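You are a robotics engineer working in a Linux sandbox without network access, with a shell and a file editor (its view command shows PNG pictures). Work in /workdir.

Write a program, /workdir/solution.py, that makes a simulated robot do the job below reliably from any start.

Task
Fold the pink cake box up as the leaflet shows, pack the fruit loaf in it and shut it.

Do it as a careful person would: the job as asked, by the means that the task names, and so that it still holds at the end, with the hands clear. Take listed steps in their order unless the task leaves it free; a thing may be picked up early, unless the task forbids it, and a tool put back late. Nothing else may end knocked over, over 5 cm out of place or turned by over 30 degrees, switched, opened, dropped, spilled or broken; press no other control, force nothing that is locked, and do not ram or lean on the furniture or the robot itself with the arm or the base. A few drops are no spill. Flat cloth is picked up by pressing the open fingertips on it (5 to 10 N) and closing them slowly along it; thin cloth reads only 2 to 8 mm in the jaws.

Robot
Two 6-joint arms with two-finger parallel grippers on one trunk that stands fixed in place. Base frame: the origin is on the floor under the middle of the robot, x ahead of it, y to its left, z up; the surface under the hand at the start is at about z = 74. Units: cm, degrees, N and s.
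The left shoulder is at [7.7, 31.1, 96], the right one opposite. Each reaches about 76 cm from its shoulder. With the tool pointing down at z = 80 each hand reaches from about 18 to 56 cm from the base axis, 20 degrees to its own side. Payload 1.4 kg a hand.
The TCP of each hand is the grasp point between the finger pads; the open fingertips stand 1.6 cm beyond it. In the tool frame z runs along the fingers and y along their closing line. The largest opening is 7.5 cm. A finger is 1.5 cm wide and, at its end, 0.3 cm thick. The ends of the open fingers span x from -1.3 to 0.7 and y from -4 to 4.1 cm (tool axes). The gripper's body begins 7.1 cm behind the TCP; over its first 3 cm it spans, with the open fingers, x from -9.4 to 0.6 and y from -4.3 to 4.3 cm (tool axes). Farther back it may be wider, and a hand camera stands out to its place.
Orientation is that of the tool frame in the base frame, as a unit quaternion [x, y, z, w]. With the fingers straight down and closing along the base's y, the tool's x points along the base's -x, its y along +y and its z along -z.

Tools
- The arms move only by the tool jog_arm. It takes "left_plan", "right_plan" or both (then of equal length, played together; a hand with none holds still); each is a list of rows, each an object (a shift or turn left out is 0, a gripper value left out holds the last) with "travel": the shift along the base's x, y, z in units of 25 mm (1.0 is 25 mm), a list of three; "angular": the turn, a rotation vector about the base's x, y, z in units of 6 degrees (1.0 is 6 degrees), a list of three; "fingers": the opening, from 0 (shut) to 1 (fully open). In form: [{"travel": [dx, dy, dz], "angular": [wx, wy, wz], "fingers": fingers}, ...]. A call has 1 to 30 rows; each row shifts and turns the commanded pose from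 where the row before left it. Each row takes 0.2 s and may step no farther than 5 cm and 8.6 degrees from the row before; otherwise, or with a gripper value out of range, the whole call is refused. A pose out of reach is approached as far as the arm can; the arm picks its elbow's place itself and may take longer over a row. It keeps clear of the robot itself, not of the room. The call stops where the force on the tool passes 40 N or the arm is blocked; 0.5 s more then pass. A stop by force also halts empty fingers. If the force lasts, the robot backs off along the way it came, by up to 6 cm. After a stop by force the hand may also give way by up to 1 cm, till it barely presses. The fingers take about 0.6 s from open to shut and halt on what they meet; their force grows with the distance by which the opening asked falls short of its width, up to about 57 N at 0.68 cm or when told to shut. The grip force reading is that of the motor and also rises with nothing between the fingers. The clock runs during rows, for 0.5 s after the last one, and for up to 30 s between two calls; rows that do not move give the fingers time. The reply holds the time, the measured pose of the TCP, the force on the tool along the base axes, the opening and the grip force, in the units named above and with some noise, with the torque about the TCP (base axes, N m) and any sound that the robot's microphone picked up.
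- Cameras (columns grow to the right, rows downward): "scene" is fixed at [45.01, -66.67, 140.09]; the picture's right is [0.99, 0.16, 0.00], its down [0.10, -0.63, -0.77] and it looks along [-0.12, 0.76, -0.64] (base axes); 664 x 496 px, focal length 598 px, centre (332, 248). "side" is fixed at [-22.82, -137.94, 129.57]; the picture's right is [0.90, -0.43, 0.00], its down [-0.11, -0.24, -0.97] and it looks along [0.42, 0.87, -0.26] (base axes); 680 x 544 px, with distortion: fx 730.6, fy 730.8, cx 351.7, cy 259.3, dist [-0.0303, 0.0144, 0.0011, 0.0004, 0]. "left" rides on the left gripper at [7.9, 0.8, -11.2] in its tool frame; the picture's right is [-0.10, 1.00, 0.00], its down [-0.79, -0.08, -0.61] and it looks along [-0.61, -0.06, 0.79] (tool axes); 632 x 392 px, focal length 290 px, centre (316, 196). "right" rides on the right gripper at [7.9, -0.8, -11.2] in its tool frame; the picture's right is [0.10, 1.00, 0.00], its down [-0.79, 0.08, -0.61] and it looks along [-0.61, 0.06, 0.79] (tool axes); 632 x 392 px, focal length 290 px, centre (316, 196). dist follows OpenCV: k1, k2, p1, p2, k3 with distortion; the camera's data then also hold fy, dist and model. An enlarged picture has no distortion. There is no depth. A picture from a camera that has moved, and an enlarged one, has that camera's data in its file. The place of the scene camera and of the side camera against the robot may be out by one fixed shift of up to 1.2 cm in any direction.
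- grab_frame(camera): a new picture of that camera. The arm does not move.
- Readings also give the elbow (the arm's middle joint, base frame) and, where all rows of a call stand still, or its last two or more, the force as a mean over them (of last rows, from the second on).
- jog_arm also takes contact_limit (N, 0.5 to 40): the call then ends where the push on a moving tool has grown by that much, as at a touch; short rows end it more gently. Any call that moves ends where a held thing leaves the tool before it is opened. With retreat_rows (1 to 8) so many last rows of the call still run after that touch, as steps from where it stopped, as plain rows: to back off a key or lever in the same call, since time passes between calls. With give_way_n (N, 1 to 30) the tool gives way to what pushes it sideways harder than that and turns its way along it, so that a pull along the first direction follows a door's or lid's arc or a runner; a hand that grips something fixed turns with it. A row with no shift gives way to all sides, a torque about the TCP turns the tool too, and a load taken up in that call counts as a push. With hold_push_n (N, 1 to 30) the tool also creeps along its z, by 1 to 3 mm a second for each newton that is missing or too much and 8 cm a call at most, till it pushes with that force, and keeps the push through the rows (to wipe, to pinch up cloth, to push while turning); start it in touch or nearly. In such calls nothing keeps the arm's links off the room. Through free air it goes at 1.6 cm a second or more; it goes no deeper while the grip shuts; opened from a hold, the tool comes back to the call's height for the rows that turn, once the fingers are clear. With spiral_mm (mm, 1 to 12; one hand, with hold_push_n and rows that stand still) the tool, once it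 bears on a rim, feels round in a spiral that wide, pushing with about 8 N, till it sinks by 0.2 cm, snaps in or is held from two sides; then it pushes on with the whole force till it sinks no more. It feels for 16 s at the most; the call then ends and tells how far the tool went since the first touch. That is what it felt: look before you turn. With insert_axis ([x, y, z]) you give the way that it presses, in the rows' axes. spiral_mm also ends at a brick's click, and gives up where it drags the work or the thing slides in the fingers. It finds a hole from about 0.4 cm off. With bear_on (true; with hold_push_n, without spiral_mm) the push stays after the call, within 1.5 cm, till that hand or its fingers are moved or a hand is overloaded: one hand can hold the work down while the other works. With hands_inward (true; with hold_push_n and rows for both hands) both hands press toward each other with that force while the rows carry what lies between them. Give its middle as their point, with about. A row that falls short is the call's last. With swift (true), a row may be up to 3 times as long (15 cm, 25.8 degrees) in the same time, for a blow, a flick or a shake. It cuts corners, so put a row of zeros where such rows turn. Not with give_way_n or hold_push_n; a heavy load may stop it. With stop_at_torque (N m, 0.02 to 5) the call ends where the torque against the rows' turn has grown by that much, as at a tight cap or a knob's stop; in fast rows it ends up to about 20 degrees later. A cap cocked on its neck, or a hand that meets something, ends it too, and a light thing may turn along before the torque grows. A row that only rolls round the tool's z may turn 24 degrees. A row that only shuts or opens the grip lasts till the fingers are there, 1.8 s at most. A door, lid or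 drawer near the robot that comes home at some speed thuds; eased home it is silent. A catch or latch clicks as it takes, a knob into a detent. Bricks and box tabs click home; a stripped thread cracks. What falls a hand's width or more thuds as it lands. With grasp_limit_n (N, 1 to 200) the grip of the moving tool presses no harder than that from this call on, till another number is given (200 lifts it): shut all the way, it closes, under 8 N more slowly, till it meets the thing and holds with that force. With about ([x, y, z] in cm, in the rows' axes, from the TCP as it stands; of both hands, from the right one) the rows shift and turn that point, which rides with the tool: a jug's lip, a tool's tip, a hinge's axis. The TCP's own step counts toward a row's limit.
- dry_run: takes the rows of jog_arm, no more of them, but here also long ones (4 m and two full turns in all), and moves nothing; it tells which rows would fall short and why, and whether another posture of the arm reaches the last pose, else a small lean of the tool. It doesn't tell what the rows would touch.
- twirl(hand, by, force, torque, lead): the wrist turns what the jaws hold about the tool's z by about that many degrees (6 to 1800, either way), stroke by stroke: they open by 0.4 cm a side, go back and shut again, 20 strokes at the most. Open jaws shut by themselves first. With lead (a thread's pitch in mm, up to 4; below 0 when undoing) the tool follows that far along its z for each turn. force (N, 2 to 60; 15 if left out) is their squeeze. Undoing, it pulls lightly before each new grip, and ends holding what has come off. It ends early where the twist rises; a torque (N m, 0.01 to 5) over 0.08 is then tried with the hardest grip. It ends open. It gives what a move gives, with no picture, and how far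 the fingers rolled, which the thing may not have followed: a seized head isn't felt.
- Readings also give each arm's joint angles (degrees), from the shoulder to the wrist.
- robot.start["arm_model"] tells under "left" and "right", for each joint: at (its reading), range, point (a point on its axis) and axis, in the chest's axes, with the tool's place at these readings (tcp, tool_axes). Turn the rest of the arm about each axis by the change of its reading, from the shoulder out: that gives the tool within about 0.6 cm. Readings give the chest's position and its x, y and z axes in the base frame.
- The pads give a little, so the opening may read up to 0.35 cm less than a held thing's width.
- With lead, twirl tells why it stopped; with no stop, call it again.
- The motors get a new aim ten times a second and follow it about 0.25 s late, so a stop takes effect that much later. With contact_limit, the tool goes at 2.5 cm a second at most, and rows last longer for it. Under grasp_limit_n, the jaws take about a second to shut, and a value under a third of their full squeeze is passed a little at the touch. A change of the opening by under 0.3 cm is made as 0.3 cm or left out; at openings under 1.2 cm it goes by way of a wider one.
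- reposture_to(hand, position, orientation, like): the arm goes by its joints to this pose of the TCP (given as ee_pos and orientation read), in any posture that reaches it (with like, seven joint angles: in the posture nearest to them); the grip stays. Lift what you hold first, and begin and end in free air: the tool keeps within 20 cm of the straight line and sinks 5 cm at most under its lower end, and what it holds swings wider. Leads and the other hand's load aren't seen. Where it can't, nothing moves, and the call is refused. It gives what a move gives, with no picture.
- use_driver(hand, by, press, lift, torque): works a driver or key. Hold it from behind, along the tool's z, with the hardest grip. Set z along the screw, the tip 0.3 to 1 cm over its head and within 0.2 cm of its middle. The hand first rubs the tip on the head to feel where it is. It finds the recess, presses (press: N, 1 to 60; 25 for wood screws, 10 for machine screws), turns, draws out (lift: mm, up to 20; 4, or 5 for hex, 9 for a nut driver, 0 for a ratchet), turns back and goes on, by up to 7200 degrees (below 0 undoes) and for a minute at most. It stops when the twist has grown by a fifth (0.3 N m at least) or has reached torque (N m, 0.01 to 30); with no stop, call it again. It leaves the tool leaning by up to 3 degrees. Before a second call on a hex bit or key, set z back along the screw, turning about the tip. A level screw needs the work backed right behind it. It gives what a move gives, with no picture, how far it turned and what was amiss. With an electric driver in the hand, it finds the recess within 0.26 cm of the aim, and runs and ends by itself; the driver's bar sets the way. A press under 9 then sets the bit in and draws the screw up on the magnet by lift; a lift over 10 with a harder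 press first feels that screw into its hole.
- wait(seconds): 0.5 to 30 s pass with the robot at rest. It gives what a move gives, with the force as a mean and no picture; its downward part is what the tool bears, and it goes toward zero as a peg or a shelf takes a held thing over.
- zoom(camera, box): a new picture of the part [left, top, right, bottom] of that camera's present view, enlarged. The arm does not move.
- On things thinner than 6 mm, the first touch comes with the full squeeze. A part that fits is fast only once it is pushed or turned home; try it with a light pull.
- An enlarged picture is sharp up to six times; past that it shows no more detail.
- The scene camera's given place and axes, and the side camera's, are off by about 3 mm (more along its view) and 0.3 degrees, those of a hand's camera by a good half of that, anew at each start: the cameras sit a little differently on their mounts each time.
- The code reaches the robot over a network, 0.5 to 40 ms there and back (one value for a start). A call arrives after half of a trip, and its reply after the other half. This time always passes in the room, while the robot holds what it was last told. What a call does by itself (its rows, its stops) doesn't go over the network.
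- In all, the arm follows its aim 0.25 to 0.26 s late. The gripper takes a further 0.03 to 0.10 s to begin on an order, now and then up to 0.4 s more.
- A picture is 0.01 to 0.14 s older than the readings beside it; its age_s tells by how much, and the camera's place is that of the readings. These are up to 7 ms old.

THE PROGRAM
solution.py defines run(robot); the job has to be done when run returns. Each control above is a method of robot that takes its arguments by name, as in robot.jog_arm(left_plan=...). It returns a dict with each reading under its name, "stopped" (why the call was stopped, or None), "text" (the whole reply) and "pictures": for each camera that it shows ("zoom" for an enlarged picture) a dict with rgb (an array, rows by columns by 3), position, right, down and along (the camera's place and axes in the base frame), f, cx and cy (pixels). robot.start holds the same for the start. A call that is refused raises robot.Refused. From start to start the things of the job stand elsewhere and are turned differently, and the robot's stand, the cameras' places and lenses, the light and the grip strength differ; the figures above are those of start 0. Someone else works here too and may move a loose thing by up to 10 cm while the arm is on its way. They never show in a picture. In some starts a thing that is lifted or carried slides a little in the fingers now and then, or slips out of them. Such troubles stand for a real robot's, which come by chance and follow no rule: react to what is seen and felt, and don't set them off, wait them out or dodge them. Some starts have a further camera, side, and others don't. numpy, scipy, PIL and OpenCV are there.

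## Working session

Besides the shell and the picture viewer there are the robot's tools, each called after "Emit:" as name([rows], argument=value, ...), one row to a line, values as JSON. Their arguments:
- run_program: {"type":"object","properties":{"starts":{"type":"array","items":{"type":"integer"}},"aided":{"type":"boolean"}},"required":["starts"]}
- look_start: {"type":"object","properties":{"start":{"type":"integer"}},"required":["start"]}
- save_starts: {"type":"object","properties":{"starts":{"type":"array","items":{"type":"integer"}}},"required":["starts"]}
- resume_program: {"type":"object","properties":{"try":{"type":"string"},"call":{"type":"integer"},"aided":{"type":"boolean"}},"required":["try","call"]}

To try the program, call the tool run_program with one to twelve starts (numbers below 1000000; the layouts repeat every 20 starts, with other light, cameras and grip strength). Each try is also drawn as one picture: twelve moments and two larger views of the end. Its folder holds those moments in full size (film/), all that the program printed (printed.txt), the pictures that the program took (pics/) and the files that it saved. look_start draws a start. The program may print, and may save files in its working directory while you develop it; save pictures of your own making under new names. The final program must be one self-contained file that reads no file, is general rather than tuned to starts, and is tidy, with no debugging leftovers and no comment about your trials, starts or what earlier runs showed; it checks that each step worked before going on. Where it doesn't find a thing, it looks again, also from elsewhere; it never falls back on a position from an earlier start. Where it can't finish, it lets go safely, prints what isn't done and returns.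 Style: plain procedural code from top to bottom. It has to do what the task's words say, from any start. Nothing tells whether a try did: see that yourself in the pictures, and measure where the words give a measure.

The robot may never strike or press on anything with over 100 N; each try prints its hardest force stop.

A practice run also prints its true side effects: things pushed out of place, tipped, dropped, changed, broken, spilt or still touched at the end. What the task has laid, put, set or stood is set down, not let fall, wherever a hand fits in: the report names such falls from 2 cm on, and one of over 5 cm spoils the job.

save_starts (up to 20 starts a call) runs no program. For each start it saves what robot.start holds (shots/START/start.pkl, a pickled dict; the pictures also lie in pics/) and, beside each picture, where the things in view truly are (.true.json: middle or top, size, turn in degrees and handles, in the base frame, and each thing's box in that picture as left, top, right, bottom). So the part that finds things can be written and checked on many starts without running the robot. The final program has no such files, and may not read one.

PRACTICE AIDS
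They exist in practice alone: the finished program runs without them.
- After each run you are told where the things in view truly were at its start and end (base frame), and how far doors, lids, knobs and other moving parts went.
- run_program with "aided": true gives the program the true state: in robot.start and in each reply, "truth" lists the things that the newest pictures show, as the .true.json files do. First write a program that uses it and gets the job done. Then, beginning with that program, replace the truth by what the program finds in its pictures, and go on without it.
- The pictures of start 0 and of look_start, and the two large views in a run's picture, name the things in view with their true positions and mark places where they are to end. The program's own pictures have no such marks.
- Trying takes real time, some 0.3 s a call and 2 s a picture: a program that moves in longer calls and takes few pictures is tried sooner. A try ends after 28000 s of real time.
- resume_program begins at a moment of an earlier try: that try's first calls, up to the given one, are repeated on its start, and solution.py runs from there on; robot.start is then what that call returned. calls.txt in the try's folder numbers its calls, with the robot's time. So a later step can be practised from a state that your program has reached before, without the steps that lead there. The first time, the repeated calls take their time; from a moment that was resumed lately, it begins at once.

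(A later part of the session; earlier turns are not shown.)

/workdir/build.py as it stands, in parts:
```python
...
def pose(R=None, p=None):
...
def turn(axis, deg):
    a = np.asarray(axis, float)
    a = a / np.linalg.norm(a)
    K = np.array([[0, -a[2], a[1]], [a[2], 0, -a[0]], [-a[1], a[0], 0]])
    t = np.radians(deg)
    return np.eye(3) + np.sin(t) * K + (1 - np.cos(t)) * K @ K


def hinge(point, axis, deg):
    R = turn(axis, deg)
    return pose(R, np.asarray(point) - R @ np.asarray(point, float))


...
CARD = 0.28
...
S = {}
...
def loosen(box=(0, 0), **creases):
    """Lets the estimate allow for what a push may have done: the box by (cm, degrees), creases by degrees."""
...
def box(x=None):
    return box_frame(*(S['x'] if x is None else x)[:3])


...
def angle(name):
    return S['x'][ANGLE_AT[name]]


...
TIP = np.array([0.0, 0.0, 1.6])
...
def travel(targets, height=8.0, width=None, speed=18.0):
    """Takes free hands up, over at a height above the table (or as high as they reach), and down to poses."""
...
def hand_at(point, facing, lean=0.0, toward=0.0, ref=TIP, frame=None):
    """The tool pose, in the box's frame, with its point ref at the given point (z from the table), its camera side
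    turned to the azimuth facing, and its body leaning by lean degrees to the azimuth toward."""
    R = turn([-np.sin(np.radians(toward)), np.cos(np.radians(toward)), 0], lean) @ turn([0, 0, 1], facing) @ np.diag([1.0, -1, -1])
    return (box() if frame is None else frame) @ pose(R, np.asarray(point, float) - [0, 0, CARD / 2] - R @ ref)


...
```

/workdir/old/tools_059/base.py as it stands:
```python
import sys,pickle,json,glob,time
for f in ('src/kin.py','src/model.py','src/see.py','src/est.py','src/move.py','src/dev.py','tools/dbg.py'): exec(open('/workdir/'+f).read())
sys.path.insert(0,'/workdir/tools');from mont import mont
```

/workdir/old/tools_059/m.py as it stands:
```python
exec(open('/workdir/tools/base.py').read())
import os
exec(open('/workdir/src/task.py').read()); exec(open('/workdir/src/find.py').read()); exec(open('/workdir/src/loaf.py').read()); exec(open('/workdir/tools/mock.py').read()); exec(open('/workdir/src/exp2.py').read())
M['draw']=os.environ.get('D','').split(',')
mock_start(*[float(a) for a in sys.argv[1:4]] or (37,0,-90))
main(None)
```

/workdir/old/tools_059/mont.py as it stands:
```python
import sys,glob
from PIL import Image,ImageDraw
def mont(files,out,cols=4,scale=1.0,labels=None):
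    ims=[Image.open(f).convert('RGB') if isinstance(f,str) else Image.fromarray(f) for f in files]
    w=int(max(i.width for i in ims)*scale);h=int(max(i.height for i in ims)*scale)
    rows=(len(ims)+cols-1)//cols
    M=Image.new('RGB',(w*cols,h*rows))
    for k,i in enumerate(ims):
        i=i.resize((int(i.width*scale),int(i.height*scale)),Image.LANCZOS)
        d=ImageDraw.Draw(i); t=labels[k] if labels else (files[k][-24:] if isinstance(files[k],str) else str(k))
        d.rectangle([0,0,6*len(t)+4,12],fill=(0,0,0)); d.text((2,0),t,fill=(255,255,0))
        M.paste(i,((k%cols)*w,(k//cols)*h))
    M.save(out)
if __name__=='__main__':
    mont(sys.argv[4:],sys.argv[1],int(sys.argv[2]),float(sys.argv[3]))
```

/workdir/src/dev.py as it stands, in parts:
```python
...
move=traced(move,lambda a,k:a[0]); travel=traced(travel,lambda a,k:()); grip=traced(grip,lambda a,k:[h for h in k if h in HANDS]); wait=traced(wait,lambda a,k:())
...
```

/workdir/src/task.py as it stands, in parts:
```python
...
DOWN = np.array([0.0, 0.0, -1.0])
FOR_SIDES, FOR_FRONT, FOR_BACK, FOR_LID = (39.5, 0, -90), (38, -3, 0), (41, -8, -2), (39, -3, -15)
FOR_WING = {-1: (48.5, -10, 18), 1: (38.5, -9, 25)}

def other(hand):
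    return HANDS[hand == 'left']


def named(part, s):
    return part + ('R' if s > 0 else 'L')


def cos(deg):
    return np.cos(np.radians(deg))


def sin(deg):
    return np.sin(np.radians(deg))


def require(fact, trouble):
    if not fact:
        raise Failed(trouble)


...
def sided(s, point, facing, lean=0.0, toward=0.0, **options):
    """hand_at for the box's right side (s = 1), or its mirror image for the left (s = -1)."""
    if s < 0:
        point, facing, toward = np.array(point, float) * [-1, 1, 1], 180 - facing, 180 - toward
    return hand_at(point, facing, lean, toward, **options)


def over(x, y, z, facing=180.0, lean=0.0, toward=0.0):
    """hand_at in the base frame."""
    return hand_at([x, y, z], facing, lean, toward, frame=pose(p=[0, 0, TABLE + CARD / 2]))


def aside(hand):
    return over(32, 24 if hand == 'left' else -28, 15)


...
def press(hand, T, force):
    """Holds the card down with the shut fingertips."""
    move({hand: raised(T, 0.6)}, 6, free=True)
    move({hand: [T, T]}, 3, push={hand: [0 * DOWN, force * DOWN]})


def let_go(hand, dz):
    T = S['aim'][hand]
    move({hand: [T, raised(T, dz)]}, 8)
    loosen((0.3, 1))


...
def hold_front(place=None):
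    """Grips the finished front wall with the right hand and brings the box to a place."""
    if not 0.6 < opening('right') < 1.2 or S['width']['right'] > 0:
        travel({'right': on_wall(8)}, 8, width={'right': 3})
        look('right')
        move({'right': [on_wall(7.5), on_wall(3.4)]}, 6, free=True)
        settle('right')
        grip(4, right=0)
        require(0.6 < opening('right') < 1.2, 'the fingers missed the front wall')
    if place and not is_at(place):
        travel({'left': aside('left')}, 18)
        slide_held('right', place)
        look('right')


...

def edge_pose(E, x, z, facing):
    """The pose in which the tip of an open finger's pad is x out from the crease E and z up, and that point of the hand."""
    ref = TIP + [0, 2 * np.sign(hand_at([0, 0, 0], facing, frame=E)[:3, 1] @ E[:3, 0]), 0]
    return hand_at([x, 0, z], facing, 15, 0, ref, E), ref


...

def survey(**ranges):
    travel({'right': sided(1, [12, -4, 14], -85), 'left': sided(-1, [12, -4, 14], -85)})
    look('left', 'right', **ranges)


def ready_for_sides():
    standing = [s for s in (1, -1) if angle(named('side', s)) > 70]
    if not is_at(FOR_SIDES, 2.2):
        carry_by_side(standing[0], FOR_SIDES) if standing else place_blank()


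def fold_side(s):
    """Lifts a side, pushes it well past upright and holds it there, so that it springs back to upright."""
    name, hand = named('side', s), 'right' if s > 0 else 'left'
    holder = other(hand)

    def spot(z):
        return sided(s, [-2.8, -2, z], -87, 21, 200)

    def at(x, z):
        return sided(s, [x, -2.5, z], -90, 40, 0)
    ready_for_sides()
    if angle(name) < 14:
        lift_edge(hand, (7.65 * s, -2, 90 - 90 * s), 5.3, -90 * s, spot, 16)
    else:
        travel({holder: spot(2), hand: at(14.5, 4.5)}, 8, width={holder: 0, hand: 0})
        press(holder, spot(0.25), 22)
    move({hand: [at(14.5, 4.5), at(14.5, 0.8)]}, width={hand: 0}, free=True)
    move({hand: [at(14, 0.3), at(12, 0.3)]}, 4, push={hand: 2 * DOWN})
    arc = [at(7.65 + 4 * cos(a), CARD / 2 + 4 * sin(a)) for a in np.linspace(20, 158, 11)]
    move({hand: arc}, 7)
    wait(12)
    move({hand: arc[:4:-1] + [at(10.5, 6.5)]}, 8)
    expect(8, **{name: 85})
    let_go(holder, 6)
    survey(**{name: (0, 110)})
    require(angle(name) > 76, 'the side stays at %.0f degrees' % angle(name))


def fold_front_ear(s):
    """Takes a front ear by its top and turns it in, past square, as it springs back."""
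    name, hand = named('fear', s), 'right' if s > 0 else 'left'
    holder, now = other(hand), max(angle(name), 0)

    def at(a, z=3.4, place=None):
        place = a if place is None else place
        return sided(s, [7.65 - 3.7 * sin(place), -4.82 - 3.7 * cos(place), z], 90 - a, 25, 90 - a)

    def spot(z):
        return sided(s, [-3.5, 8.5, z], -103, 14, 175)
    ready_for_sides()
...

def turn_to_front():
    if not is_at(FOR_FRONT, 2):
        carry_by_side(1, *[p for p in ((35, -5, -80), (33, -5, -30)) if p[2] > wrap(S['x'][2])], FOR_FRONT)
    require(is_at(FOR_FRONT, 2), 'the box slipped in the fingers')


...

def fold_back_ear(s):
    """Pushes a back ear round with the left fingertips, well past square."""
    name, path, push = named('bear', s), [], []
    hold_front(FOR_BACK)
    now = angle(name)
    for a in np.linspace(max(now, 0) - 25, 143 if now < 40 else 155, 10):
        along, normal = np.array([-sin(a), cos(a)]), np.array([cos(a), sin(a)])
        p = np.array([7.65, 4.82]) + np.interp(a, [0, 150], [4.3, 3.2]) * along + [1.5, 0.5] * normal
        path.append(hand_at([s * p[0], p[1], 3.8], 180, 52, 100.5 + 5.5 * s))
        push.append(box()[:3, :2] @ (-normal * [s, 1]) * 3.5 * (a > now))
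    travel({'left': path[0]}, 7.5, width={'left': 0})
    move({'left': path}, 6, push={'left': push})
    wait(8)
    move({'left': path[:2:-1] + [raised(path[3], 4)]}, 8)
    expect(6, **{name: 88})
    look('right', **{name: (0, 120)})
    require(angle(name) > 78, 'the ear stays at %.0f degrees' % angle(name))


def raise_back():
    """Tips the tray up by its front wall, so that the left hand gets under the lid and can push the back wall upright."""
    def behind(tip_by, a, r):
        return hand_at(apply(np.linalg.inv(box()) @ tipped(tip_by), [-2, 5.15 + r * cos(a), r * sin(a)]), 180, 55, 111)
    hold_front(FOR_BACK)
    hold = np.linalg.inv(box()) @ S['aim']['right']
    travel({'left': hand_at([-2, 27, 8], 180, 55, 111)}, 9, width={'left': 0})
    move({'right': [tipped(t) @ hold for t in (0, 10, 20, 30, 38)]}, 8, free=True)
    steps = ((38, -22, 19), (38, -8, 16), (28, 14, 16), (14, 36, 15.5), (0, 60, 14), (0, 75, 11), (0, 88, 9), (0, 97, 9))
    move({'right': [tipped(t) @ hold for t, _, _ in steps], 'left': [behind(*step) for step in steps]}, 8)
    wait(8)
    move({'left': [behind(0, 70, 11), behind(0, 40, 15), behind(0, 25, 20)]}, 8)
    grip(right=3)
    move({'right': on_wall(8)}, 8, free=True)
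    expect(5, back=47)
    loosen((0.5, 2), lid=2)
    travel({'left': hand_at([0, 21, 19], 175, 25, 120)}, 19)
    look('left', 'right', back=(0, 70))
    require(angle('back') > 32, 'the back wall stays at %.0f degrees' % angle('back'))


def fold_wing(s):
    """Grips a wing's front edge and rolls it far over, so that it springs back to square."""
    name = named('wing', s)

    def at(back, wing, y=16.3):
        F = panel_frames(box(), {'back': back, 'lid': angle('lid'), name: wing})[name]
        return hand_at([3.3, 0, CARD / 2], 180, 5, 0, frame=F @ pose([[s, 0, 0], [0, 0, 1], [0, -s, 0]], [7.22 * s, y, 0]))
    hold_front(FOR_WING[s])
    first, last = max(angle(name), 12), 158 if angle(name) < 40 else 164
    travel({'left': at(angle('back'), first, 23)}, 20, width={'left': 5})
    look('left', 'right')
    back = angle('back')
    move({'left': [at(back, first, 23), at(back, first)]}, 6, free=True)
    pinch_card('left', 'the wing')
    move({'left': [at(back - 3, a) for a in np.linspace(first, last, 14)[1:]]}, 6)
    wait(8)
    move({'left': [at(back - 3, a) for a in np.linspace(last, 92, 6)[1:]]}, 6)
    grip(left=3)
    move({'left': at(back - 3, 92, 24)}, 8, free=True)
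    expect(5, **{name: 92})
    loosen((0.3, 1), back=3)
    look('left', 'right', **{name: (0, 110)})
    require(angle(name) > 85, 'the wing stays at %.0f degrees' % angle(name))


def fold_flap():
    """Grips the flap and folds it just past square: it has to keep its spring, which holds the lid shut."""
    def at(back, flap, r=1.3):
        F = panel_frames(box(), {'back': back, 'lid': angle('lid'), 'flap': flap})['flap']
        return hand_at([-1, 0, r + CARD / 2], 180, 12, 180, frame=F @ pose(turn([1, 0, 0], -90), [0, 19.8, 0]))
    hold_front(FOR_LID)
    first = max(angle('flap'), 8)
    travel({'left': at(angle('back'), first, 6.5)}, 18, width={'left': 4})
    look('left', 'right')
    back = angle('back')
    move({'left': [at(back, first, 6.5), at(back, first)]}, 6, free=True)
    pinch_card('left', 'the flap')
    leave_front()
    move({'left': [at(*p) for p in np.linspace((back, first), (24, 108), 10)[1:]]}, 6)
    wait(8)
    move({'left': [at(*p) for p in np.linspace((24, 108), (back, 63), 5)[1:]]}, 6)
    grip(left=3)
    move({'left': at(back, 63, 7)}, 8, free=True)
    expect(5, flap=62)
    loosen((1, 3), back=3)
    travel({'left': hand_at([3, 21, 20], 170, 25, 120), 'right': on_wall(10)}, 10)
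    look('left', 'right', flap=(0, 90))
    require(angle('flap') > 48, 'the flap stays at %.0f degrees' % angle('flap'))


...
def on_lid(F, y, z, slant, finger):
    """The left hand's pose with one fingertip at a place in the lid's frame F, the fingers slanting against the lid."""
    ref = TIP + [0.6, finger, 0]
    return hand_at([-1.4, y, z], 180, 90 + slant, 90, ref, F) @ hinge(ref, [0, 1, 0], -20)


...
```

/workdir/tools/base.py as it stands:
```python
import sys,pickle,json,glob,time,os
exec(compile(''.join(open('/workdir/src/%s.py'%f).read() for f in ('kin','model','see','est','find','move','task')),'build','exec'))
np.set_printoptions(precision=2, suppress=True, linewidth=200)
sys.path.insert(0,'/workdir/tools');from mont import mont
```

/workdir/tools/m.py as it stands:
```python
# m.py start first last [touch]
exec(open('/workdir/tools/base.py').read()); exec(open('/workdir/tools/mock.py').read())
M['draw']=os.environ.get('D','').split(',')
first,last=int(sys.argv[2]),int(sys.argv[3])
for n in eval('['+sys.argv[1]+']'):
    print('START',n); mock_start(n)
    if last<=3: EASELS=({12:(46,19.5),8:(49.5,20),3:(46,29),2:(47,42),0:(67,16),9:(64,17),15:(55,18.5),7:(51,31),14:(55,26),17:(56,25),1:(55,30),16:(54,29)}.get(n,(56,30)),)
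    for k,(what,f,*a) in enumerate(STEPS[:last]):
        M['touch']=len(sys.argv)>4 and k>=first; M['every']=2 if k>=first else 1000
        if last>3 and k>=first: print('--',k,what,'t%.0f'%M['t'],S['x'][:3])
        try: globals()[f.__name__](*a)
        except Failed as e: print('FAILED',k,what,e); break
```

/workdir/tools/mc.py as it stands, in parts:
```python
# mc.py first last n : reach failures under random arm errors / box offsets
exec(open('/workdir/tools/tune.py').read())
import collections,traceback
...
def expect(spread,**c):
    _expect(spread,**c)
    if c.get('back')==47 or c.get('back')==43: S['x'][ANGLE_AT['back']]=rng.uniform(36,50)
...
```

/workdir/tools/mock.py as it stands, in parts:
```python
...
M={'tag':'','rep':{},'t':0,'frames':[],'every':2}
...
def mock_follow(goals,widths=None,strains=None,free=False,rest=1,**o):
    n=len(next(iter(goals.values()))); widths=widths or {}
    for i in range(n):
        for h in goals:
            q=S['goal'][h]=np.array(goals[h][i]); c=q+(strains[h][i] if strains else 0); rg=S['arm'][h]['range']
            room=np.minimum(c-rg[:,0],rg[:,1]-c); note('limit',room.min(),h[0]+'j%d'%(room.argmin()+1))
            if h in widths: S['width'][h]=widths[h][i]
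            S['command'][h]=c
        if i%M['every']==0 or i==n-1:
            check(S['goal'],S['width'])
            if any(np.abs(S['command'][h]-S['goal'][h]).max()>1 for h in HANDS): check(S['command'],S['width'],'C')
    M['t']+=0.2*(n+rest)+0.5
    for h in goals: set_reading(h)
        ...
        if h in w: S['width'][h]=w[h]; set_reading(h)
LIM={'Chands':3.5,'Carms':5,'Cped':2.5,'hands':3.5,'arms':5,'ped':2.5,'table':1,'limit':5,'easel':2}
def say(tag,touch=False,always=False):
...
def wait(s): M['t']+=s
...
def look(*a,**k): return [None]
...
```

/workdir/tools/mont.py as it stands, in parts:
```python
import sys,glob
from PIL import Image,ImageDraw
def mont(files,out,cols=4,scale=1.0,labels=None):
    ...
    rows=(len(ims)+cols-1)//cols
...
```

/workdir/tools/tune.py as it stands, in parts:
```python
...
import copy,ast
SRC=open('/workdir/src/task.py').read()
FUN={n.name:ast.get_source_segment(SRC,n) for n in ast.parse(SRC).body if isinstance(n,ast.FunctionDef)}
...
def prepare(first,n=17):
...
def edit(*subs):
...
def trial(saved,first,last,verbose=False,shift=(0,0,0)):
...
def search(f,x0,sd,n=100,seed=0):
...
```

```bash
cd /workdir && cat > /tmp/e.py <<'E'
exec(open('/workdir/tools/tune.py').read())
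LIM['limit']=12
sv=prepare(5)
for sh in ((0,0,0),(1,0,0),(-1,0,0)):
    print(trial(sv,5,7,True,sh))
def f(x,v=False):
    edit(('fold_front_ear',"sided(s, [-3.5, 8.5, z], -103, 14, 175)","sided(s, [%f, %f, z], %f, %f, %f)"%tuple(x)))
    if x[0]<-5 or x[1]>9.5: return -9,''
    M['every']=3
    return min(trial(sv,5,6,v,sh) for sh in ((1,-0.5,0),))
M['avoid']={'left':['sideL','bearL']}
print(f([-3.5,8.5,-103,14,175],True))
x,b=search(f,[-3.5,8.5,-103,14,185],[0.6,0.8,10,4,12],120); print(x,b); f(x,True)
E
time python3 /tmp/e.py
```

```text
[(-1.2, 'limit lj6'), (0.3, 'hands u-1/rail'), (0.6, 'easel lhand'), (1.6, 'Chands u-1/rail'), (2.8, 'table ru-1')]
(np.float64(-1.135673686357153), 'limit lj6')
[(-1.5, 'limit lj6'), (-0.3, 'easel lhand'), (0.2, 'hands rail/f-1'), (1.8, 'Chands u+1/rail'), (2.5, 'Carms rfore/hand')]
(np.float64(-1.5570270914893045), 'limit lj6')
[(-0.9, 'limit lj6'), (0.3, 'hands u-1/rail'), (1.1, 'easel lhand'), (1.6, 'Chands u-1/rail'), (2.8, 'table ru-1')]
(np.float64(-0.8132975135696778), 'limit lj6')
[(-2.0, 'limit lj4'), (0.5, 'hands rail/f-1'), (0.5, 'card lbearL'), (1.2, 'easel lhand'), (2.4, 'Chands cam/u-1')]
(np.float64(-1.8919383227656343), 'limit lj4')
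[  -3.56    9.   -101.01   14.59  189.89] (np.float64(-1.617831922742802), 'limit rj6')
[(-1.7, 'limit rj6'), (0.5, 'card lbearL'), (0.5, 'hands rail/f-1'), (1.2, 'easel lhand'), (2.5, 'Chands cam/u+1')]
real	1m4.497s
user	1m3.634s
sys	0m0.122s
```

```bash
cd /workdir && sed -i "s/room=np.minimum(c-rg\[:,0\],rg\[:,1\]-c); note/room=np.minimum(c-rg[:,0],rg[:,1]-c)+[0,0,-5,0,0,M.get('j6',0)]; note/" tools/mock.py && cat > /tmp/e.py <<'E'
exec(open('/workdir/tools/tune.py').read())
LIM['limit']=12; M['j6']=8
sv=prepare(5)
def f(x,v=False):
    edit(('fold_front_ear',"sided(s, [-3.5, 8.5, z], -103, 14, 175)","sided(s, [%f, %f, z], %f, %f, %f)"%tuple(x)))
    if x[0]<-5 or x[1]>9.8: return -9,''
    M['every']=3
    return min(trial(sv,5,6,v,sh) for sh in ((0.7,-0.5,0),))
M['avoid']={'left':['sideL','bearL']}; LIM['easel']=0
x,b=search(f,[-3.5,9,-101,14.6,190],[0.5,0.6,10,4,12],200); print(x,b); f(x,True)
E
cat > /tmp/f.py <<'E'
exec(open('/workdir/tools/tune.py').read())
LIM['limit']=12; M['j6']=8
sv=prepare(3)
for p,t in ((0,0),(-10,0),(-15,0),(-20,0),(-25,0),(-20,-30),(-20,-45),(10,0)):
    edit(('fold_side',"return sided(s, [x, -2.5, z], -90, 40, 0)","return sided(s, [x, -2.5, z], -90, 40, 0) @ hinge(TIP, [0, 1, 0], %f)"%p),
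         ('edge_pose',"hand_at([x, 0, z], facing, 15, 0, ref, E)","hand_at([x, 0, z], facing, 15, 0, ref, E) @ hinge(ref, [0, 1, 0], %f)"%(t/3)))
    print(p,t); print(trial(sv,3,5,True))
E
time (python3 /tmp/e.py >/tmp/a & python3 /tmp/f.py; wait; cat /tmp/a)
```

```text
0 0
[(-5.2, 'easel lwrist'), (-0.2, 'Chands rail/f+1'), (0.4, 'Carms rwrist/hand'), (1.2, 'hands f-1/f-1'), (1.4, 'table ru-1')]
(np.float64(-5.240367475905869), 'easel lwrist')
-10 0
[(-4.4, 'easel lwrist'), (-0.2, 'Chands rail/f+1'), (0.4, 'Carms rwrist/hand'), (1.1, 'hands f-1/f-1'), (1.3, 'table ru-1')]
(np.float64(-4.4092945361181854), 'easel lwrist')
-15 0
[(-4.0, 'easel lwrist'), (-0.2, 'Chands rail/f+1'), (0.4, 'Carms rwrist/hand'), (1.0, 'hands f-1/f-1'), (1.2, 'table lu+1')]
(np.float64(-4.011426948852697), 'easel lwrist')
-20 0
[(-3.7, 'easel lwrist'), (-0.2, 'Chands rail/f+1'), (0.4, 'Carms rwrist/hand'), (1.0, 'hands f-1/f-1'), (1.1, 'table lu+1')]
(np.float64(-3.7505259858566933), 'easel lwrist')
-25 0
[(-3.5, 'easel lwrist'), (-0.2, 'Chands rail/f+1'), (0.4, 'Carms rwrist/hand'), (0.9, 'table lu+1'), (1.0, 'hands f-1/f-1')]
(np.float64(-3.5135627743926574), 'easel lwrist')
-20 -30
[(-1.4, 'easel lhand'), (-0.4, 'Chands rail/f+1'), (0.3, 'Carms rwrist/hand'), (1.0, 'hands f-1/f-1'), (1.1, 'table lu+1')]
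(np.float64(-1.4809615198104975), 'easel lhand')
-20 -45
[(-0.9, 'easel lhand'), (-0.7, 'Chands rail/f+1'), (0.2, 'Carms rwrist/hand'), (1.0, 'hands f-1/f-1'), (1.1, 'table lu+1')]
(np.float64(-1.0236740942636529), 'easel lhand')
10 0
[(-5.8, 'easel lwrist'), (-0.2, 'Chands rail/f+1'), (0.4, 'Carms rwrist/hand'), (0.6, 'table ru-1'), (1.1, 'hands f-1/f-1')]
(np.float64(-5.842889378659982), 'easel lwrist')
[  -3.04    9.46 -108.     17.12  193.61] (np.float64(0.6492836633721644), 'hands rail/f-1')
[(0.5, 'hands rail/f-1'), (0.8, 'limit rj6'), (0.9, 'card lbearL'), (2.4, 'Chands cyl/rail'), (2.6, 'Carms lfore/hand')]
real	2m1.648s
user	2m14.176s
sys	0m0.233s
```

```bash
cd /workdir && python3 - <<'E'
import re
s=open('src/task.py').read()
a=s.index('def edge_pose'); b=s.index('def survey')
s=s[:a]+s[b:]
a=s.index('def fold_side'); b=s.index('def fold_front_ear')
s=s[:a]+'''def holding_base(s, z):
    return sided(s, [-2.8, -3, z], -87, 21, 200)


def lift_side(s, hand, holder):
    """Breaks a flat side's crease: the pad of an open finger bears on the cut edge and carries it up by friction,
    while the other hand holds the base down."""
    ref = TIP + [0, 2 * s, 0]

    def at(x, z):
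        return sided(s, [7.65 + x, -3.4, z], -90, 15, 0, ref=ref)
    travel({holder: holding_base(s, 7), hand: at(5.95, 7)}, 8, width={holder: 0, hand: 4})
    look('left', 'right')
    move({holder: holding_base(s, 2), hand: at(5.95, 2)}, 8, free=True)
    press(holder, holding_base(s, 0.25), 21)
    out, held = s * box()[:3, 0], S['push'][holder]
    move({hand: [at(5.95, 0)] * 2}, 3, push={hand: [0 * DOWN, 4 * DOWN]}, ref=ref)
    move({hand: at(5.3, 0), holder: S['aim'][holder]}, 1, push={hand: 3 * DOWN - 16 * out, holder: held + 7.3 * out}, ref=ref)
    path, forces = [], []
    for a in np.linspace(0, 60, 11)[1:]:
        along, normal = cos(a) * out - sin(a) * DOWN, -sin(a) * out - cos(a) * DOWN
        path.append(at(5.3 * cos(a) + 0.1 * sin(a), CARD / 2 + 5.3 * sin(a) - 0.1 * cos(a)))
        forces.append(-np.interp(a, [24, 60], [16, 11]) * along + np.interp(a, [0, 12, 30], [0, 2.6, 5]) * normal)
    move({hand: path}, 3, push={hand: forces}, ref=ref, rest=10)
    move({hand: [at(5.3, 5.3), at(7, 4.7)], holder: [S['aim'][holder]] * 2}, push={holder: held}, ref=ref)


def fold_side(s):
    """Lifts a side, pushes it well past upright and holds it there, so that it springs back to upright."""
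    name, hand = named('side', s), 'right' if s > 0 else 'left'
    holder = other(hand)

    def at(x, z):
        return sided(s, [x, -3, z], -90, 40, 0) @ hinge(TIP, [0, 1, 0], -20)
    ready_for_sides()
    if angle(name) < 14:
        lift_side(s, hand, holder)
    else:
        travel({holder: holding_base(s, 2), hand: at(14.2, 4.5)}, 8, width={holder: 0, hand: 0})
        press(holder, holding_base(s, 0.25), 22)
    move({hand: [at(14.2, 4.5), at(14.2, 0.9)]}, width={hand: 0}, free=True)
    arc = [at(7.65 + 4 * cos(a), CARD / 2 + 4 * sin(a)) for a in np.linspace(20, 158, 11)]
    move({hand: [at(12.3, 0.9)] + arc}, 7)
    wait(12)
    move({hand: arc[:4:-1] + [at(10.5, 6.5)]}, 8)
    expect(8, **{name: 85})
    let_go(holder, 6)
    survey(**{name: (0, 110)})
    require(angle(name) > 76, 'the side stays at %.0f degrees' % angle(name))


'''+s[b:]
s=s.replace("sided(s, [-3.5, 8.5, z], -103, 14, 175)","sided(s, [-3.1, 9.4, z], -108, 17, 194)")
s=s.replace("(39.5, 0, -90), (38, -3, 0)","(39, -0.5, -90), (38, -3, 0)")
open('src/task.py','w').write(s)
E
cat > /tmp/e.py <<'E'
exec(open('/workdir/tools/base.py').read())
S['x']=np.r_[39.5,0,-90,np.zeros(80)]
for s in (1,-1):
    E=box() @ pose(turn([0, 0, 1], 90-90*s), [7.65*s,-2, 0]); facing=-90*s
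    ref = TIP + [0, 2 * np.sign(hand_at([0, 0, 0], facing, frame=E)[:3, 1] @ E[:3, 0]), 0]
    print(ref, hand_at([5.3, 0, 1], facing, 15, 0, ref, E)-sided(s,[7.65+5.3,-2,1],-90,15,0,ref=ref))
E
python3 /tmp/e.py
```

```text
[ 0.  -2.   1.6] [[ 0.  0.  0.  0.]
 [ 0.  0.  0. -0.]
 [ 0.  0.  0.  0.]
 [ 0.  0.  0.  0.]]
[0.  2.  1.6] [[ 0.  0.  0.  0.]
 [ 0.  0.  0.  0.]
 [-0.  0.  0.  0.]
 [ 0.  0.  0.  0.]]
```

```bash
cd /workdir && sed -i 's/ref = TIP + \[0, 2 \* s, 0\]/ref = TIP - [0, 2 * s, 0]/' src/task.py && sed -i "s/'limit':5,'easel':2/'limit':10,'easel':1.5/; s/M.get('j6',0)/M.get('j6',6)/" tools/mock.py && python3 tools/m.py 17 3 8
```

```text
START 17
 take_loaf:1348        t4 easel 1.0 lhand;  
 take_loaf:1358        t6 easel 1.0 lhand;  
 park_loaf:1386        t10 easel 1.0 lhand;  
 put_loaf:1372         t11 easel 1.0 lhand;  
 put_loaf:1375         t12 easel 1.0 lhand;  
 drag:902              t18 easel 0.0 lhand;  
-- 3 fold the right side up t29 [ 39.   -0.5 -90. ]
 lift_side:1027        t45 Chands 3.5 rail/f+1;  
-- 4 fold the left side up t73 [ 39.   -0.5 -90. ]
 lift_side:1028        t91 easel 0.8 lwrist;  
 fold_side:1044        t93 easel 0.2 lwrist;  
-- 5 turn the right front ear in t118 [ 39.   -0.5 -90. ]
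-- 6 turn the left front ear in t157 [ 39.   -0.5 -90. ]
-- 7 fold and lock the front wall t195 [ 39.   -0.5 -90. ]
 slide_held:945        t205 easel 0.2 box;  
```

```bash
cd /workdir && python3 - <<'E'
s=open('src/task.py').read()
s=s.replace("move({hand: [at(5.3, 5.3), at(7, 4.7)], holder: [S['aim'][holder]] * 2}, push={holder: held}, ref=ref)","move({hand: at(5.3, 5.3), holder: S['aim'][holder]}, push={holder: held}, ref=ref)")
open('src/task.py','w').write(s)
E
cat > /tmp/e.py <<'E'
exec(open('/workdir/tools/tune.py').read())
LIM['easel']=3
sv=prepare(7)
def f(x,v=False):
    global FOR_FRONT
    edit(('turn_to_front',"((35, -5, -80), (33, -5, -30))","((%f, %f, -80), (%f, %f, %f))"%tuple(x[:5])))
    FOR_FRONT=(x[5],x[6],0); M['every']=3
    if min(x[1],x[3],x[6])<-7.5: return -9,''
    return trial(sv,7,8,v)
x0=[35,-5,33,-5,-15,37.5,-4.5]
f(x0,True)
x,b=search(f,x0,[1,1,1,1,6,.7,.7],100); print(x,b); f(x,True)
E
cat > /tmp/f.py <<'E'
exec(open('/workdir/tools/tune.py').read())
LIM['easel']=3
sv=prepare(8)
def f(x,v=False):
    global FOR_BACK
    FOR_BACK=tuple(x[:3]); M['every']=3
    edit(('fold_back_ear',"100.5 + 5.5 * s","%f + %f * s"%(x[3],x[4])),('raise_back',"180, 55, 111","180, 55, %f"%x[5]),('raise_back',"175, 25, 120","175, 25, %f"%x[6]),
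    ('raise_back',"hand_at([-2, 27, 8]","hand_at([%f, 27, 8]"%x[7]),('raise_back',"[-2, 5.15 + r","[%f, 5.15 + r"%x[7]))
    if x[1]<-13 or x[7]<-4.5: return -9,''
    return trial(sv,8,11,v)
x0=[40,-10,2,100.5,5.5,115,130,-3]
f(x0,True)
x,b=search(f,x0,[1,1,3,3,3,4,8,0.7],130); print(x,b); f(x,True)
E
time (python3 /tmp/e.py >/tmp/a & python3 /tmp/f.py; wait; cat /tmp/a)
```

```text
[(-6.1, 'easel lwrist'), (-1.5, 'ped l'), (0.2, 'Chands f-1/rail'), (0.6, 'hands f-1/rail'), (1.1, 'Cped l')]
[ 39.14 -12.96   5.19  96.98  19.01 123.81 151.41  -1.4 ] (np.float64(-1.1291495702848748), 'easel lwrist')
[(-1.1, 'easel lwrist'), (-0.3, 'ped l'), (-0.2, 'Chands f-1/rail'), (0.6, 'hands f-1/rail'), (1.3, 'limit lj3')]
[(-1.0, 'easel lhand'), (0.8, 'hands f-1/f+1'), (1.6, 'table lu+1'), (1.7, 'Cped l'), (2.5, 'limit rj4')]
[ 36.57  -4.28  29.94  -7.15 -14.78  36.67  -6.42] (np.float64(-0.7073862763161797), 'easel lhand')
[(-0.9, 'easel lhand'), (0.8, 'hands f-1/f+1'), (0.8, 'Cped l'), (1.6, 'table lu+1'), (3.0, 'Chands f-1/f+1')]
real	1m49.596s
user	3m15.245s
sys	0m0.133s
```

```bash
cd /workdir && python3 - <<'E'
s=open('src/task.py').read()
s=s.replace("""FOR_SIDES, FOR_FRONT, FOR_BACK, FOR_LID = (39, -0.5, -90), (38, -3, 0), (41, -8, -2), (39, -3, -15)
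""","""FOR_SIDES, FOR_FRONT, FOR_BACK, FOR_LID = (39, -0.5, -90), (37.5, -5, 0), (37, -10, 3), (39, -3, -15)
FOR_BACK_EAR = {-1: (41, -9, -2), 1: FOR_BACK}
""")
s=s.replace("(33, -5, -30))","(33, -6, -15))").replace("over(32, 24 if hand == 'left' else -28, 15)","over(30, 24 if hand == 'left' else -28, 15)")
s=s.replace("""    hold_front(FOR_BACK)
    now = angle(name)""","""    hold_front(FOR_BACK_EAR[s])
    now = angle(name)""")
open('src/task.py','w').write(s)
E
cat > /tmp/e.py <<'E'
exec(open('/workdir/tools/tune.py').read())
LIM['easel']=3
sv=prepare(9)
def f(x,v=False):
    global FOR_BACK
    FOR_BACK=FOR_BACK_EAR[1]=tuple(x[:3]); M['every']=3
    edit(('raise_back',"175, 25, 120","175, 25, %f"%x[3]))
    if x[1]<-12.5: return -9,''
    return trial(sv,9,11,v)
x0=[37,-10,3,130]
f(x0,True)
x,b=search(f,x0,[1,1,3,8],80); print(x,b); f(x,True)
sv=prepare(12)
def f(x,v=False):
    FOR_WING[1]=tuple(x[:3]); M['every']=3
    if x[1]<-14: return -9,''
    return trial(sv,12,13,v)
x0=[38.5,-13,25]
f(x0,True)
x,b=search(f,x0,[1,1,3],80); print(x,b); f(x,True)
E
cat > /tmp/f.py <<'E'
exec(open('/workdir/tools/tune.py').read())
LIM['easel']=3
sv=prepare(13)
def f(x,v=False):
    global FOR_LID
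    FOR_LID=tuple(x[:3]); M['every']=3
    edit(('on_lid',"[0, 1, 0], -20","[0, 1, 0], %f"%x[3]),('fold_flap',"170, 25, 120","170, 25, %f"%x[4]),('fold_flap',"hand_at([3, 21, 20]","hand_at([%f, 21, 20]"%x[5]))
    if x[1]<-13 or x[3]<-26: return -9,''
    return trial(sv,13,16,v)
x0=[34,-6,-10,-20,140,0]
f(x0,True)
x,b=search(f,x0,[1.5,1.5,4,3,8,1],90); print(x,b); f(x,True)
E
time (python3 /tmp/e.py >/tmp/a & python3 /tmp/f.py; wait; cat /tmp/a)
```

```text
[(-2.4, 'easel lhand'), (-1.3, 'Cped l'), (-0.6, 'ped l'), (1.1, 'limit lj4'), (2.1, 'hands f-1/f+1')]
[ 33.03  -4.57  -6.88 -15.1  134.49  -0.55] (np.float64(-1.0648485783328572), 'Cped l')
[(-1.0, 'Cped l'), (-0.5, 'easel lwrist'), (-0.4, 'limit lj4'), (-0.3, 'ped l'), (2.0, 'arms rwrist/hand')]
[(-3.9, 'easel lneck'), (0.1, 'ped l'), (0.1, 'Chands f-1/rail'), (0.6, 'hands f-1/rail'), (2.9, 'Carms rwrist/hand')]
[ 35.78 -11.59  -0.22 131.39] (np.float64(-2.973694701923906), 'easel lhand')
[(-3.0, 'easel lhand'), (0.1, 'Chands f-1/rail'), (0.6, 'hands f-1/rail'), (0.9, 'ped l'), (2.9, 'Carms rwrist/hand')]
[(-3.5, 'easel lwrist'), (2.4, 'limit lj4'), (3.5, 'arms rwrist/hand'), (4.0, 'hands u+1/rail'), (5.5, 'ped l')]
[ 36.7  -13.69  32.41] (np.float64(0.573898120359497), 'easel lhand')
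[(0.3, 'easel lhand'), (2.0, 'ped l'), (2.4, 'limit lj4'), (4.0, 'arms rwrist/hand'), (4.0, 'hands u+1/rail')]
real	2m15.410s
user	3m35.590s
sys	0m0.190s
```

```bash
cd /workdir && python3 - <<'E'
s=open('src/task.py').read()
s=s.replace("(37, -10, 3), (39, -3, -15)","(36, -11, 0), (33.5, -5, -8)").replace("1: (38.5, -9, 25)","1: (37, -13, 31)")
s=s.replace("hand_at([3, 21, 20], 170, 25, 120)","hand_at([0, 21, 20], 170, 25, 135)").replace("175, 25, 120","175, 25, 132")
open('src/task.py','w').write(s)
E
sed -i "s/'easel':1.5/'easel':2.5/" tools/mock.py; python3 tools/m.py 17 3 16 | sed -n '/-- 3/,$p'; grep -n "" build.py | sed -n 1,1p >/dev/null; cat src/{kin,model,see,est,find,move,task}.py > /tmp/cat.py
```

```text
-- 3 fold the right side up t29 [ 39.   -0.5 -90. ]
 lift_side:1028        t45 Chands 3.5 rail/f+1;  
-- 4 fold the left side up t73 [ 39.   -0.5 -90. ]
 lift_side:1016        t77 easel 1.8 lhand;  
 lift_side:1018        t78 easel 1.8 lhand;  
 press:875             t79 easel 1.8 lhand;  
 press:876             t81 easel 1.8 lhand;  
 lift_side:1021        t83 easel 1.8 lhand;  
 lift_side:1022        t85 easel 1.9 lhand;  
 lift_side:1028        t89 easel 2.3 lhand;  
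 lift_side:1029        t91 easel 2.3 lhand;  
 fold_side:1045        t93 easel 1.1 lwrist;  
 survey:995            t117 easel 2.1 lhand;  
-- 5 turn the right front ear in t117 [ 39.   -0.5 -90. ]
-- 6 turn the left front ear in t156 [ 39.   -0.5 -90. ]
-- 7 fold and lock the front wall t195 [ 39.   -0.5 -90. ]
-- 8 turn the left back ear in t264 [37.5 -5.   0. ]
 slide_held:946        t274 easel 2.2 box;  
-- 9 turn the right back ear in t293 [41. -9. -2.]
 fold_back_ear:1188    t304 easel -0.7 lwrist;  
-- 10 fold the back wall up t319 [ 36. -11.   0.]
 raise_back:1203       t323 easel -1.3 lwrist;  
-- 11 fold the left wing in t347 [ 36. -11.   0.]
-- 12 fold the right wing in t384 [ 48.5 -10.   18. ]
 fold_wing:1230        t397 easel 2.5 lwrist;  
-- 13 fold the flap in t415 [ 37. -13.  31.]
 fold_flap:1250        t426 easel 1.8 lhand;  
 fold_flap:1253        t428 easel 1.8 lhand;  
 leave_front:989       t430 easel 2.3 lwrist;  
 fold_flap:1263        t449 easel 1.8 lhand;  
-- 14 pack the loaf t449 [33.5 -5.  -8. ]
 pack_loaf:1405        t453 easel 1.8 lhand;  
-- 15 shut the lid t471 [33.5 -5.  -8. ]
 bring:1292            t498 Cped 2.3 l;  
 bring:1292            t499 ped 2.1 l; Cped 1.9 l;  
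 bring:1292            t500 ped 1.6 l; Cped 1.6 l;  
 shut_lid:1310         t504 ped 1.7 l; Cped 0.7 l;  
 let_go:881            t514 ped 2.0 l; Cped 1.1 l;  
```

```bash
cd /workdir && python3 - <<'E'
s=open('src/task.py').read()
s=s.replace("travel({'left': path[0]}, 7.5, width","travel({'left': path[0]}, 7.5 if s < 0 else 14, width")
s=s.replace("180, 55, 111)}, 9, width","180, 55, 111)}, 17, width")
open('src/task.py','w').write(s)
E
cat > /tmp/f.py <<'E'
exec(open('/workdir/tools/tune.py').read())
LIM['easel']=2.5
sv=prepare(13)
def f(x,v=False):
    global FOR_LID
    FOR_LID=tuple(x[:3]); M['every']=3
    edit(('on_lid',"[0, 1, 0], -20","[0, 1, 0], %f"%x[3]),('on_lid',"[-1.4, y, z]","[%f, y, z]"%x[4]))
    if x[1]<-13 or x[3]<-26 or abs(x[4]+0.6)>0.9: return -9,''
    return trial(sv,13,16,v)
x0=[34,-5,-7,-17,-1]
f(x0,True)
x,b=search(f,x0,[1,1.5,3,3,0.4],100,int(sys.argv[1])); print(x,b); f(x,True)
E
python3 tools/m.py 17 8 13 | sed -n '/-- 8/,$p'; (python3 /tmp/f.py 0 >/tmp/a & python3 /tmp/f.py 1; wait; cat /tmp/a)
```

```text
-- 8 turn the left back ear in t264 [37.5 -5.   0. ]
 slide_held:946        t274 easel 2.2 box;  
-- 9 turn the right back ear in t293 [41. -9. -2.]
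 fold_back_ear:1188    t305 easel 0.0 lhand;  
-- 10 fold the back wall up t320 [ 36. -11.   0.]
 raise_back:1203       t325 easel 0.4 lhand;  
-- 11 fold the left wing in t348 [ 36. -11.   0.]
-- 12 fold the right wing in t385 [ 48.5 -10.   18. ]
 fold_wing:1230        t399 easel 2.5 lwrist;  
[(-0.9, 'easel lhand'), (-0.5, 'limit lj4'), (-0.4, 'Cped l'), (0.4, 'ped l'), (2.0, 'arms rwrist/hand')]
[ 32.99  -3.74  -5.5  -14.36  -1.04] (np.float64(-0.6027496200008662), 'Cped l')
[(-0.5, 'Cped l'), (-0.4, 'limit lj4'), (-0.2, 'easel lhand'), (0.1, 'ped l'), (1.9, 'arms rwrist/hand')]
[(-0.9, 'easel lhand'), (-0.5, 'limit lj4'), (-0.4, 'Cped l'), (0.4, 'ped l'), (2.0, 'arms rwrist/hand')]
[ 32.76  -1.88  -2.18 -14.12   0.03] (np.float64(0.15352124223562955), 'limit lj4')
[(0.1, 'limit lj4'), (0.1, 'Cped l'), (0.2, 'ped l'), (0.4, 'easel lhand'), (1.7, 'arms rwrist/hand')]
```

```bash
cd /workdir && python3 - <<'E'
s=open('src/task.py').read()
s=s.replace("travel({'left': path[0]}, 7.5 if s < 0 else 14, width","travel({'left': path[0]}, 7.5, width")
s=s.replace("""    travel({'left': hand_at([-2, 27, 8], 180, 55, 111)}, 17, width={'left': 0})
""","""    travel({'left': hand_at([-2, 14, 8], 180, 55, 111)}, 8, width={'left': 0})
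    move({'left': hand_at([-2, 27, 8], 180, 55, 111)}, 18, free=True)
""")
s=s.replace("""        travel({'left': aside('left')}, 18)
        slide_held""","""        if angle('back') > 15:
            travel({'left': aside('left')}, 18)
        slide_held""")
s=s.replace("(33.5, -5, -8)","(33, -2.3, -3)").replace("hand_at([-1.4, y, z], 180, 90 + slant, 90, ref, F) @ hinge(ref, [0, 1, 0], -20)","hand_at([0, y, z], 180, 90 + slant, 90, ref, F) @ hinge(ref, [0, 1, 0], -15)")
# flap
s=s.replace("""    expect(5, **{name: 92})
    loosen((0.3, 1), back=3)""","""    expect(5, flap=-5, **{name: 92})
    loosen((0.3, 1), back=4)""")
s=s.replace("""    first = max(angle('flap'), 8)
    travel({'left': at(angle('back'), first, 6.5)}, 18, width={'left': 4})""","""    first = max(angle('flap'), 0)
    travel({'left': at(angle('back'), first, 6.5)}, 18, width={'left': 6})""")
open('src/task.py','w').write(s)
E
python3 tools/m.py 17 7 16 | sed -n '/-- 7/,$p'; sed -n '/STEP 11/,$p' runs/066_start3/log.txt | cut -c1-200
```

```text
-- 7 fold and lock the front wall t195 [ 39.   -0.5 -90. ]
-- 8 turn the left back ear in t264 [37.5 -5.   0. ]
 slide_held:946        t269 easel 2.2 box;  
-- 9 turn the right back ear in t289 [41. -9. -2.]
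-- 10 fold the back wall up t309 [ 36. -11.   0.]
-- 11 fold the left wing in t337 [ 36. -11.   0.]
-- 12 fold the right wing in t374 [ 48.5 -10.   18. ]
 fold_wing:1232        t388 easel 2.5 lwrist;  
-- 13 fold the flap in t406 [ 37. -13.  31.]
-- 14 pack the loaf t441 [33.  -2.3 -3. ]
-- 15 shut the lid t464 [33.  -2.3 -3. ]
 shut_lid:1317         t510 easel 2.4 lhand;  
STEP 11 fold the left wing in #238 t445
 t hold_front:974 #240 t448 
LOOK 46 hold_front:975 #241 agree 108/108 err [ 0.3  0.  -0.4]  cpu 0.1
 m hold_front:976 #242 t450 | r tip [-2.5 -5. 3.5] off [0.1 -0.2 0.1] F [-0. 1. 2.] w 2.97
 g hold_front:978 #246 t454 back 45 inner 91 | box [40.8 -7.9 -3. ] | r tip [-2.7 -4.7 3.4] off [-0.1 0. -0. ] F [-5. -3. 1.] w 0.88
 t hold_front:981 #249 t458 
 m slide_held:945 #250 t460 | box [48.1 -9.3 18. ] | r tip [6.7 -6.5 3.5] off [0. 0.2 0.1] F [-8. -3. 1.] w 0.88
LOOK 47 hold_front:983 #254 agree 83/84 err [ 0.4 -0.1  0.1]  cpu 0.1
 t fold_wing:1236 #258 t474 | box [48.1 -9.6 18. ]
LOOK 48 fold_wing:1237 #260 agree 23/24 83/85 err [ 0.3 -0.1  0.1]  cpu 0.2
 m fold_wing:1239 #261 t476 | l tip [-10.5 12.5 8.5] off [-0.1 0.2 -0.2] F [0. 4. 1.] w 5.00
 g pinch_card:868 #262 t478 wingL 12 | l tip [-10.5 12.4 8.6] off [-0. 0.1 -0.2] F [-1. 4. 2.] w 0.21
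 m fold_wing:1241 #263 t484 flap -19 wingL 156 | box [48.1 -9.7 17. ] | l tip [-4.2 12.3 8.9] off [-0. 0.1 0.1] F [0. 1. 2.] w 0.21
 w fold_wing:1242 #264 t492 lid -1
 m fold_wing:1243 #265 t495 back 42 flap -8 lid 1 wingL 93 | box [48. -9.9 18. ] | l tip [-7.1 10.8 10.3] off [-0. -0. 0.] F [3. -2. 2.] w 0.21
 g fold_wing:1244 #266 t497 | l tip [-7. 10.9 10.2] off [0.1 0. -0. ] F [4. -4. -1.] w 3.01
 m fold_wing:1245 #267 t498 | l tip [-6.8 16.2 15.7] off [0.3 -0.2 0. ] F [3. -5. -1.] w 3.01
LOOK 50 fold_wing:1248 #269 agree 48/70 83/85 err [ 0.4 -0.1 -0.7] flap -0/-8 cpu 0.9
STEP 12 fold the right wing in #269 t498
 t hold_front:981 #272 t505 | box [48. -10. 17.]
 m slide_held:945 #273 t508 | box [38.3 -8.9 26. ] | r tip [-10.8 -1.2 3.4] off [0. -0. 0.] F [6. -0. -1.] w 0.88
LOOK 52 hold_front:983 #274 agree 83/85 err [ 0.1  0.1 -0.1] flap -0/-8 cpu 0.1
 t fold_wing:1236 #277 t512 
LOOK 53 fold_wing:1237 #279 agree 23/25 83/84 err [ 0.1  0.  -0.1] flap -0/-8 cpu 0.3
 m fold_wing:1239 #280 t515 | l tip [10.6 12.7 8.6] off [0.2 -0.1 0.3] F [-4. 4. 1.] w 5.00
 g pinch_card:868 #281 t517 back 46 lid -3 wingR 11 | l tip [10.8 12.6 8.7] off [0.3 -0.2 0.3] F [-3. 4. 2.] w 0.21
 m fold_wing:1241 #282 t523 back 35 flap -15 lid 4 wingR 156 | box [38.2 -8.9 25. ] | l tip [3.7 13.1 8.1] off [-0.5 0.3 -0.2] F [-0. 2. 5.] w 0.21
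 w fold_wing:1242 #283 t531 
 m fold_wing:1243 #284 t534 back 38 flap -8 lid 2 wingR 92 | l tip [7.2 11.2 10.3] off [0.1 -0.2 0.4] F [-3. 5. 1.] w 0.21
 g fold_wing:1244 #285 t536 lid 0 | l tip [7.2 11.3 10.2] off [0.1 -0.2 0.3] F [-3. 4. 0.] w 3.01
 m fold_wing:1245 #286 t537 | l tip [6.8 17.3 14.7] off [-0.3 -0. -0.2] F [3. -4. -0.] w 3.01
LOOK 55 fold_wing:1248 #288 agree 32/78 81/82 err [0.1 0.2 0.9] back 42/38 flap -0/-8 wingR 100/92 cpu 1.1
STEP 13 fold the flap in #288 t537
 t hold_front:981 #291 t545 | box [38.2 -8.9 26. ]
 m slide_held:945 #292 t547 | box [39.1 -3. -15. ] | r tip [-1.7 2.8 3.4] off [0.2 0.1 0. ] F [-5. -1. 1.] w 0.88
LOOK 57 hold_front:983 #295 agree 80/82 err [ 0.  -0.1  0.8] back 42/38 flap -0/-8 wingR 100/92 cpu 0.1
 t fold_flap:1259 #298 t554 | box [39. -3. -16.]
LOOK 58 fold_flap:1260 #300 agree 28/48 80/82 err [ 0.1 -0.1  0.7] back 42/38 flap -0/-8 wingR 100/92 cpu 0.3
 m fold_flap:1262 #301 t556 | l tip [-0.9 16.6 11.3] off [0.1 -0.1 0.3] F [-0. 1. 3.] w 4.03
 g pinch_card:868 #302 t557 | l tip [-0.9 16.7 11.2] off [0.1 -0.1 0.1] F [-0. 1. 3.] w 0.00
TROUBLE fold_flap () the fingers missed the flap #302
```

```bash
cd /workdir && cat tools/replay.py; python3 tools/mont.py v/a.png 2 1 runs/066_start3/s05[0-9]*.jpg
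```

```text
# replay.py glob : redo logged looks offline
exec(open('/workdir/tools/base.py').read())
def load(f):
    d=pickle.load(open(f,'rb')); S['x'],S['P']=d['before'][0].copy(),d['before'][1].copy(); S['arm']=d['arm']; vs=[]
    for v in d['views']:
        pic={**v['pic'],'rgb':cv2.imdecode(v['pic']['rgb'],1)}; w=make_view(pic); w.update({k:v[k] for k in v if k!='pic'},jitter=np.zeros(6))
        solid=cv2.morphologyEx((w['dark']&~w['mask']).astype(np.uint8),cv2.MORPH_OPEN,np.ones((11,11),np.uint8)); w['hidden']=cv2.dilate(solid,np.ones((9,9),np.uint8))>0
        place_camera(w,S['x']); vs.append(w)
    return d,vs
def redo(f):
    global grab
    d,vs=load(f); it=iter(vs); grab=lambda *a:next(it); msg=''
    try: locate_box(vs) if d['extra'] is None else look(*[v['name'] for v in vs],**d['extra'])
    except Failed as e: msg=str(e)
    b,t=d['truth']; e=S['x'][:3]-b; e[2]=wrap(e[2])
    print(f[5:],d['tag'],'%.2f'%agreement(vs,S['x']),e.round(1),' '.join('%s %.0f/%.0f'%(k,angle(k),v) for k,v in sorted(t.items()) if abs(angle(k)-v)>8 or k in (d['extra'] or ())),msg)
    return d,vs
if __name__=='__main__':
    for g in sys.argv[1:]:
        for f in sorted(glob.glob(g)):
            if os.environ.get('ALL') or pickle.load(open(f,'rb'))['extra']: redo(f)
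```

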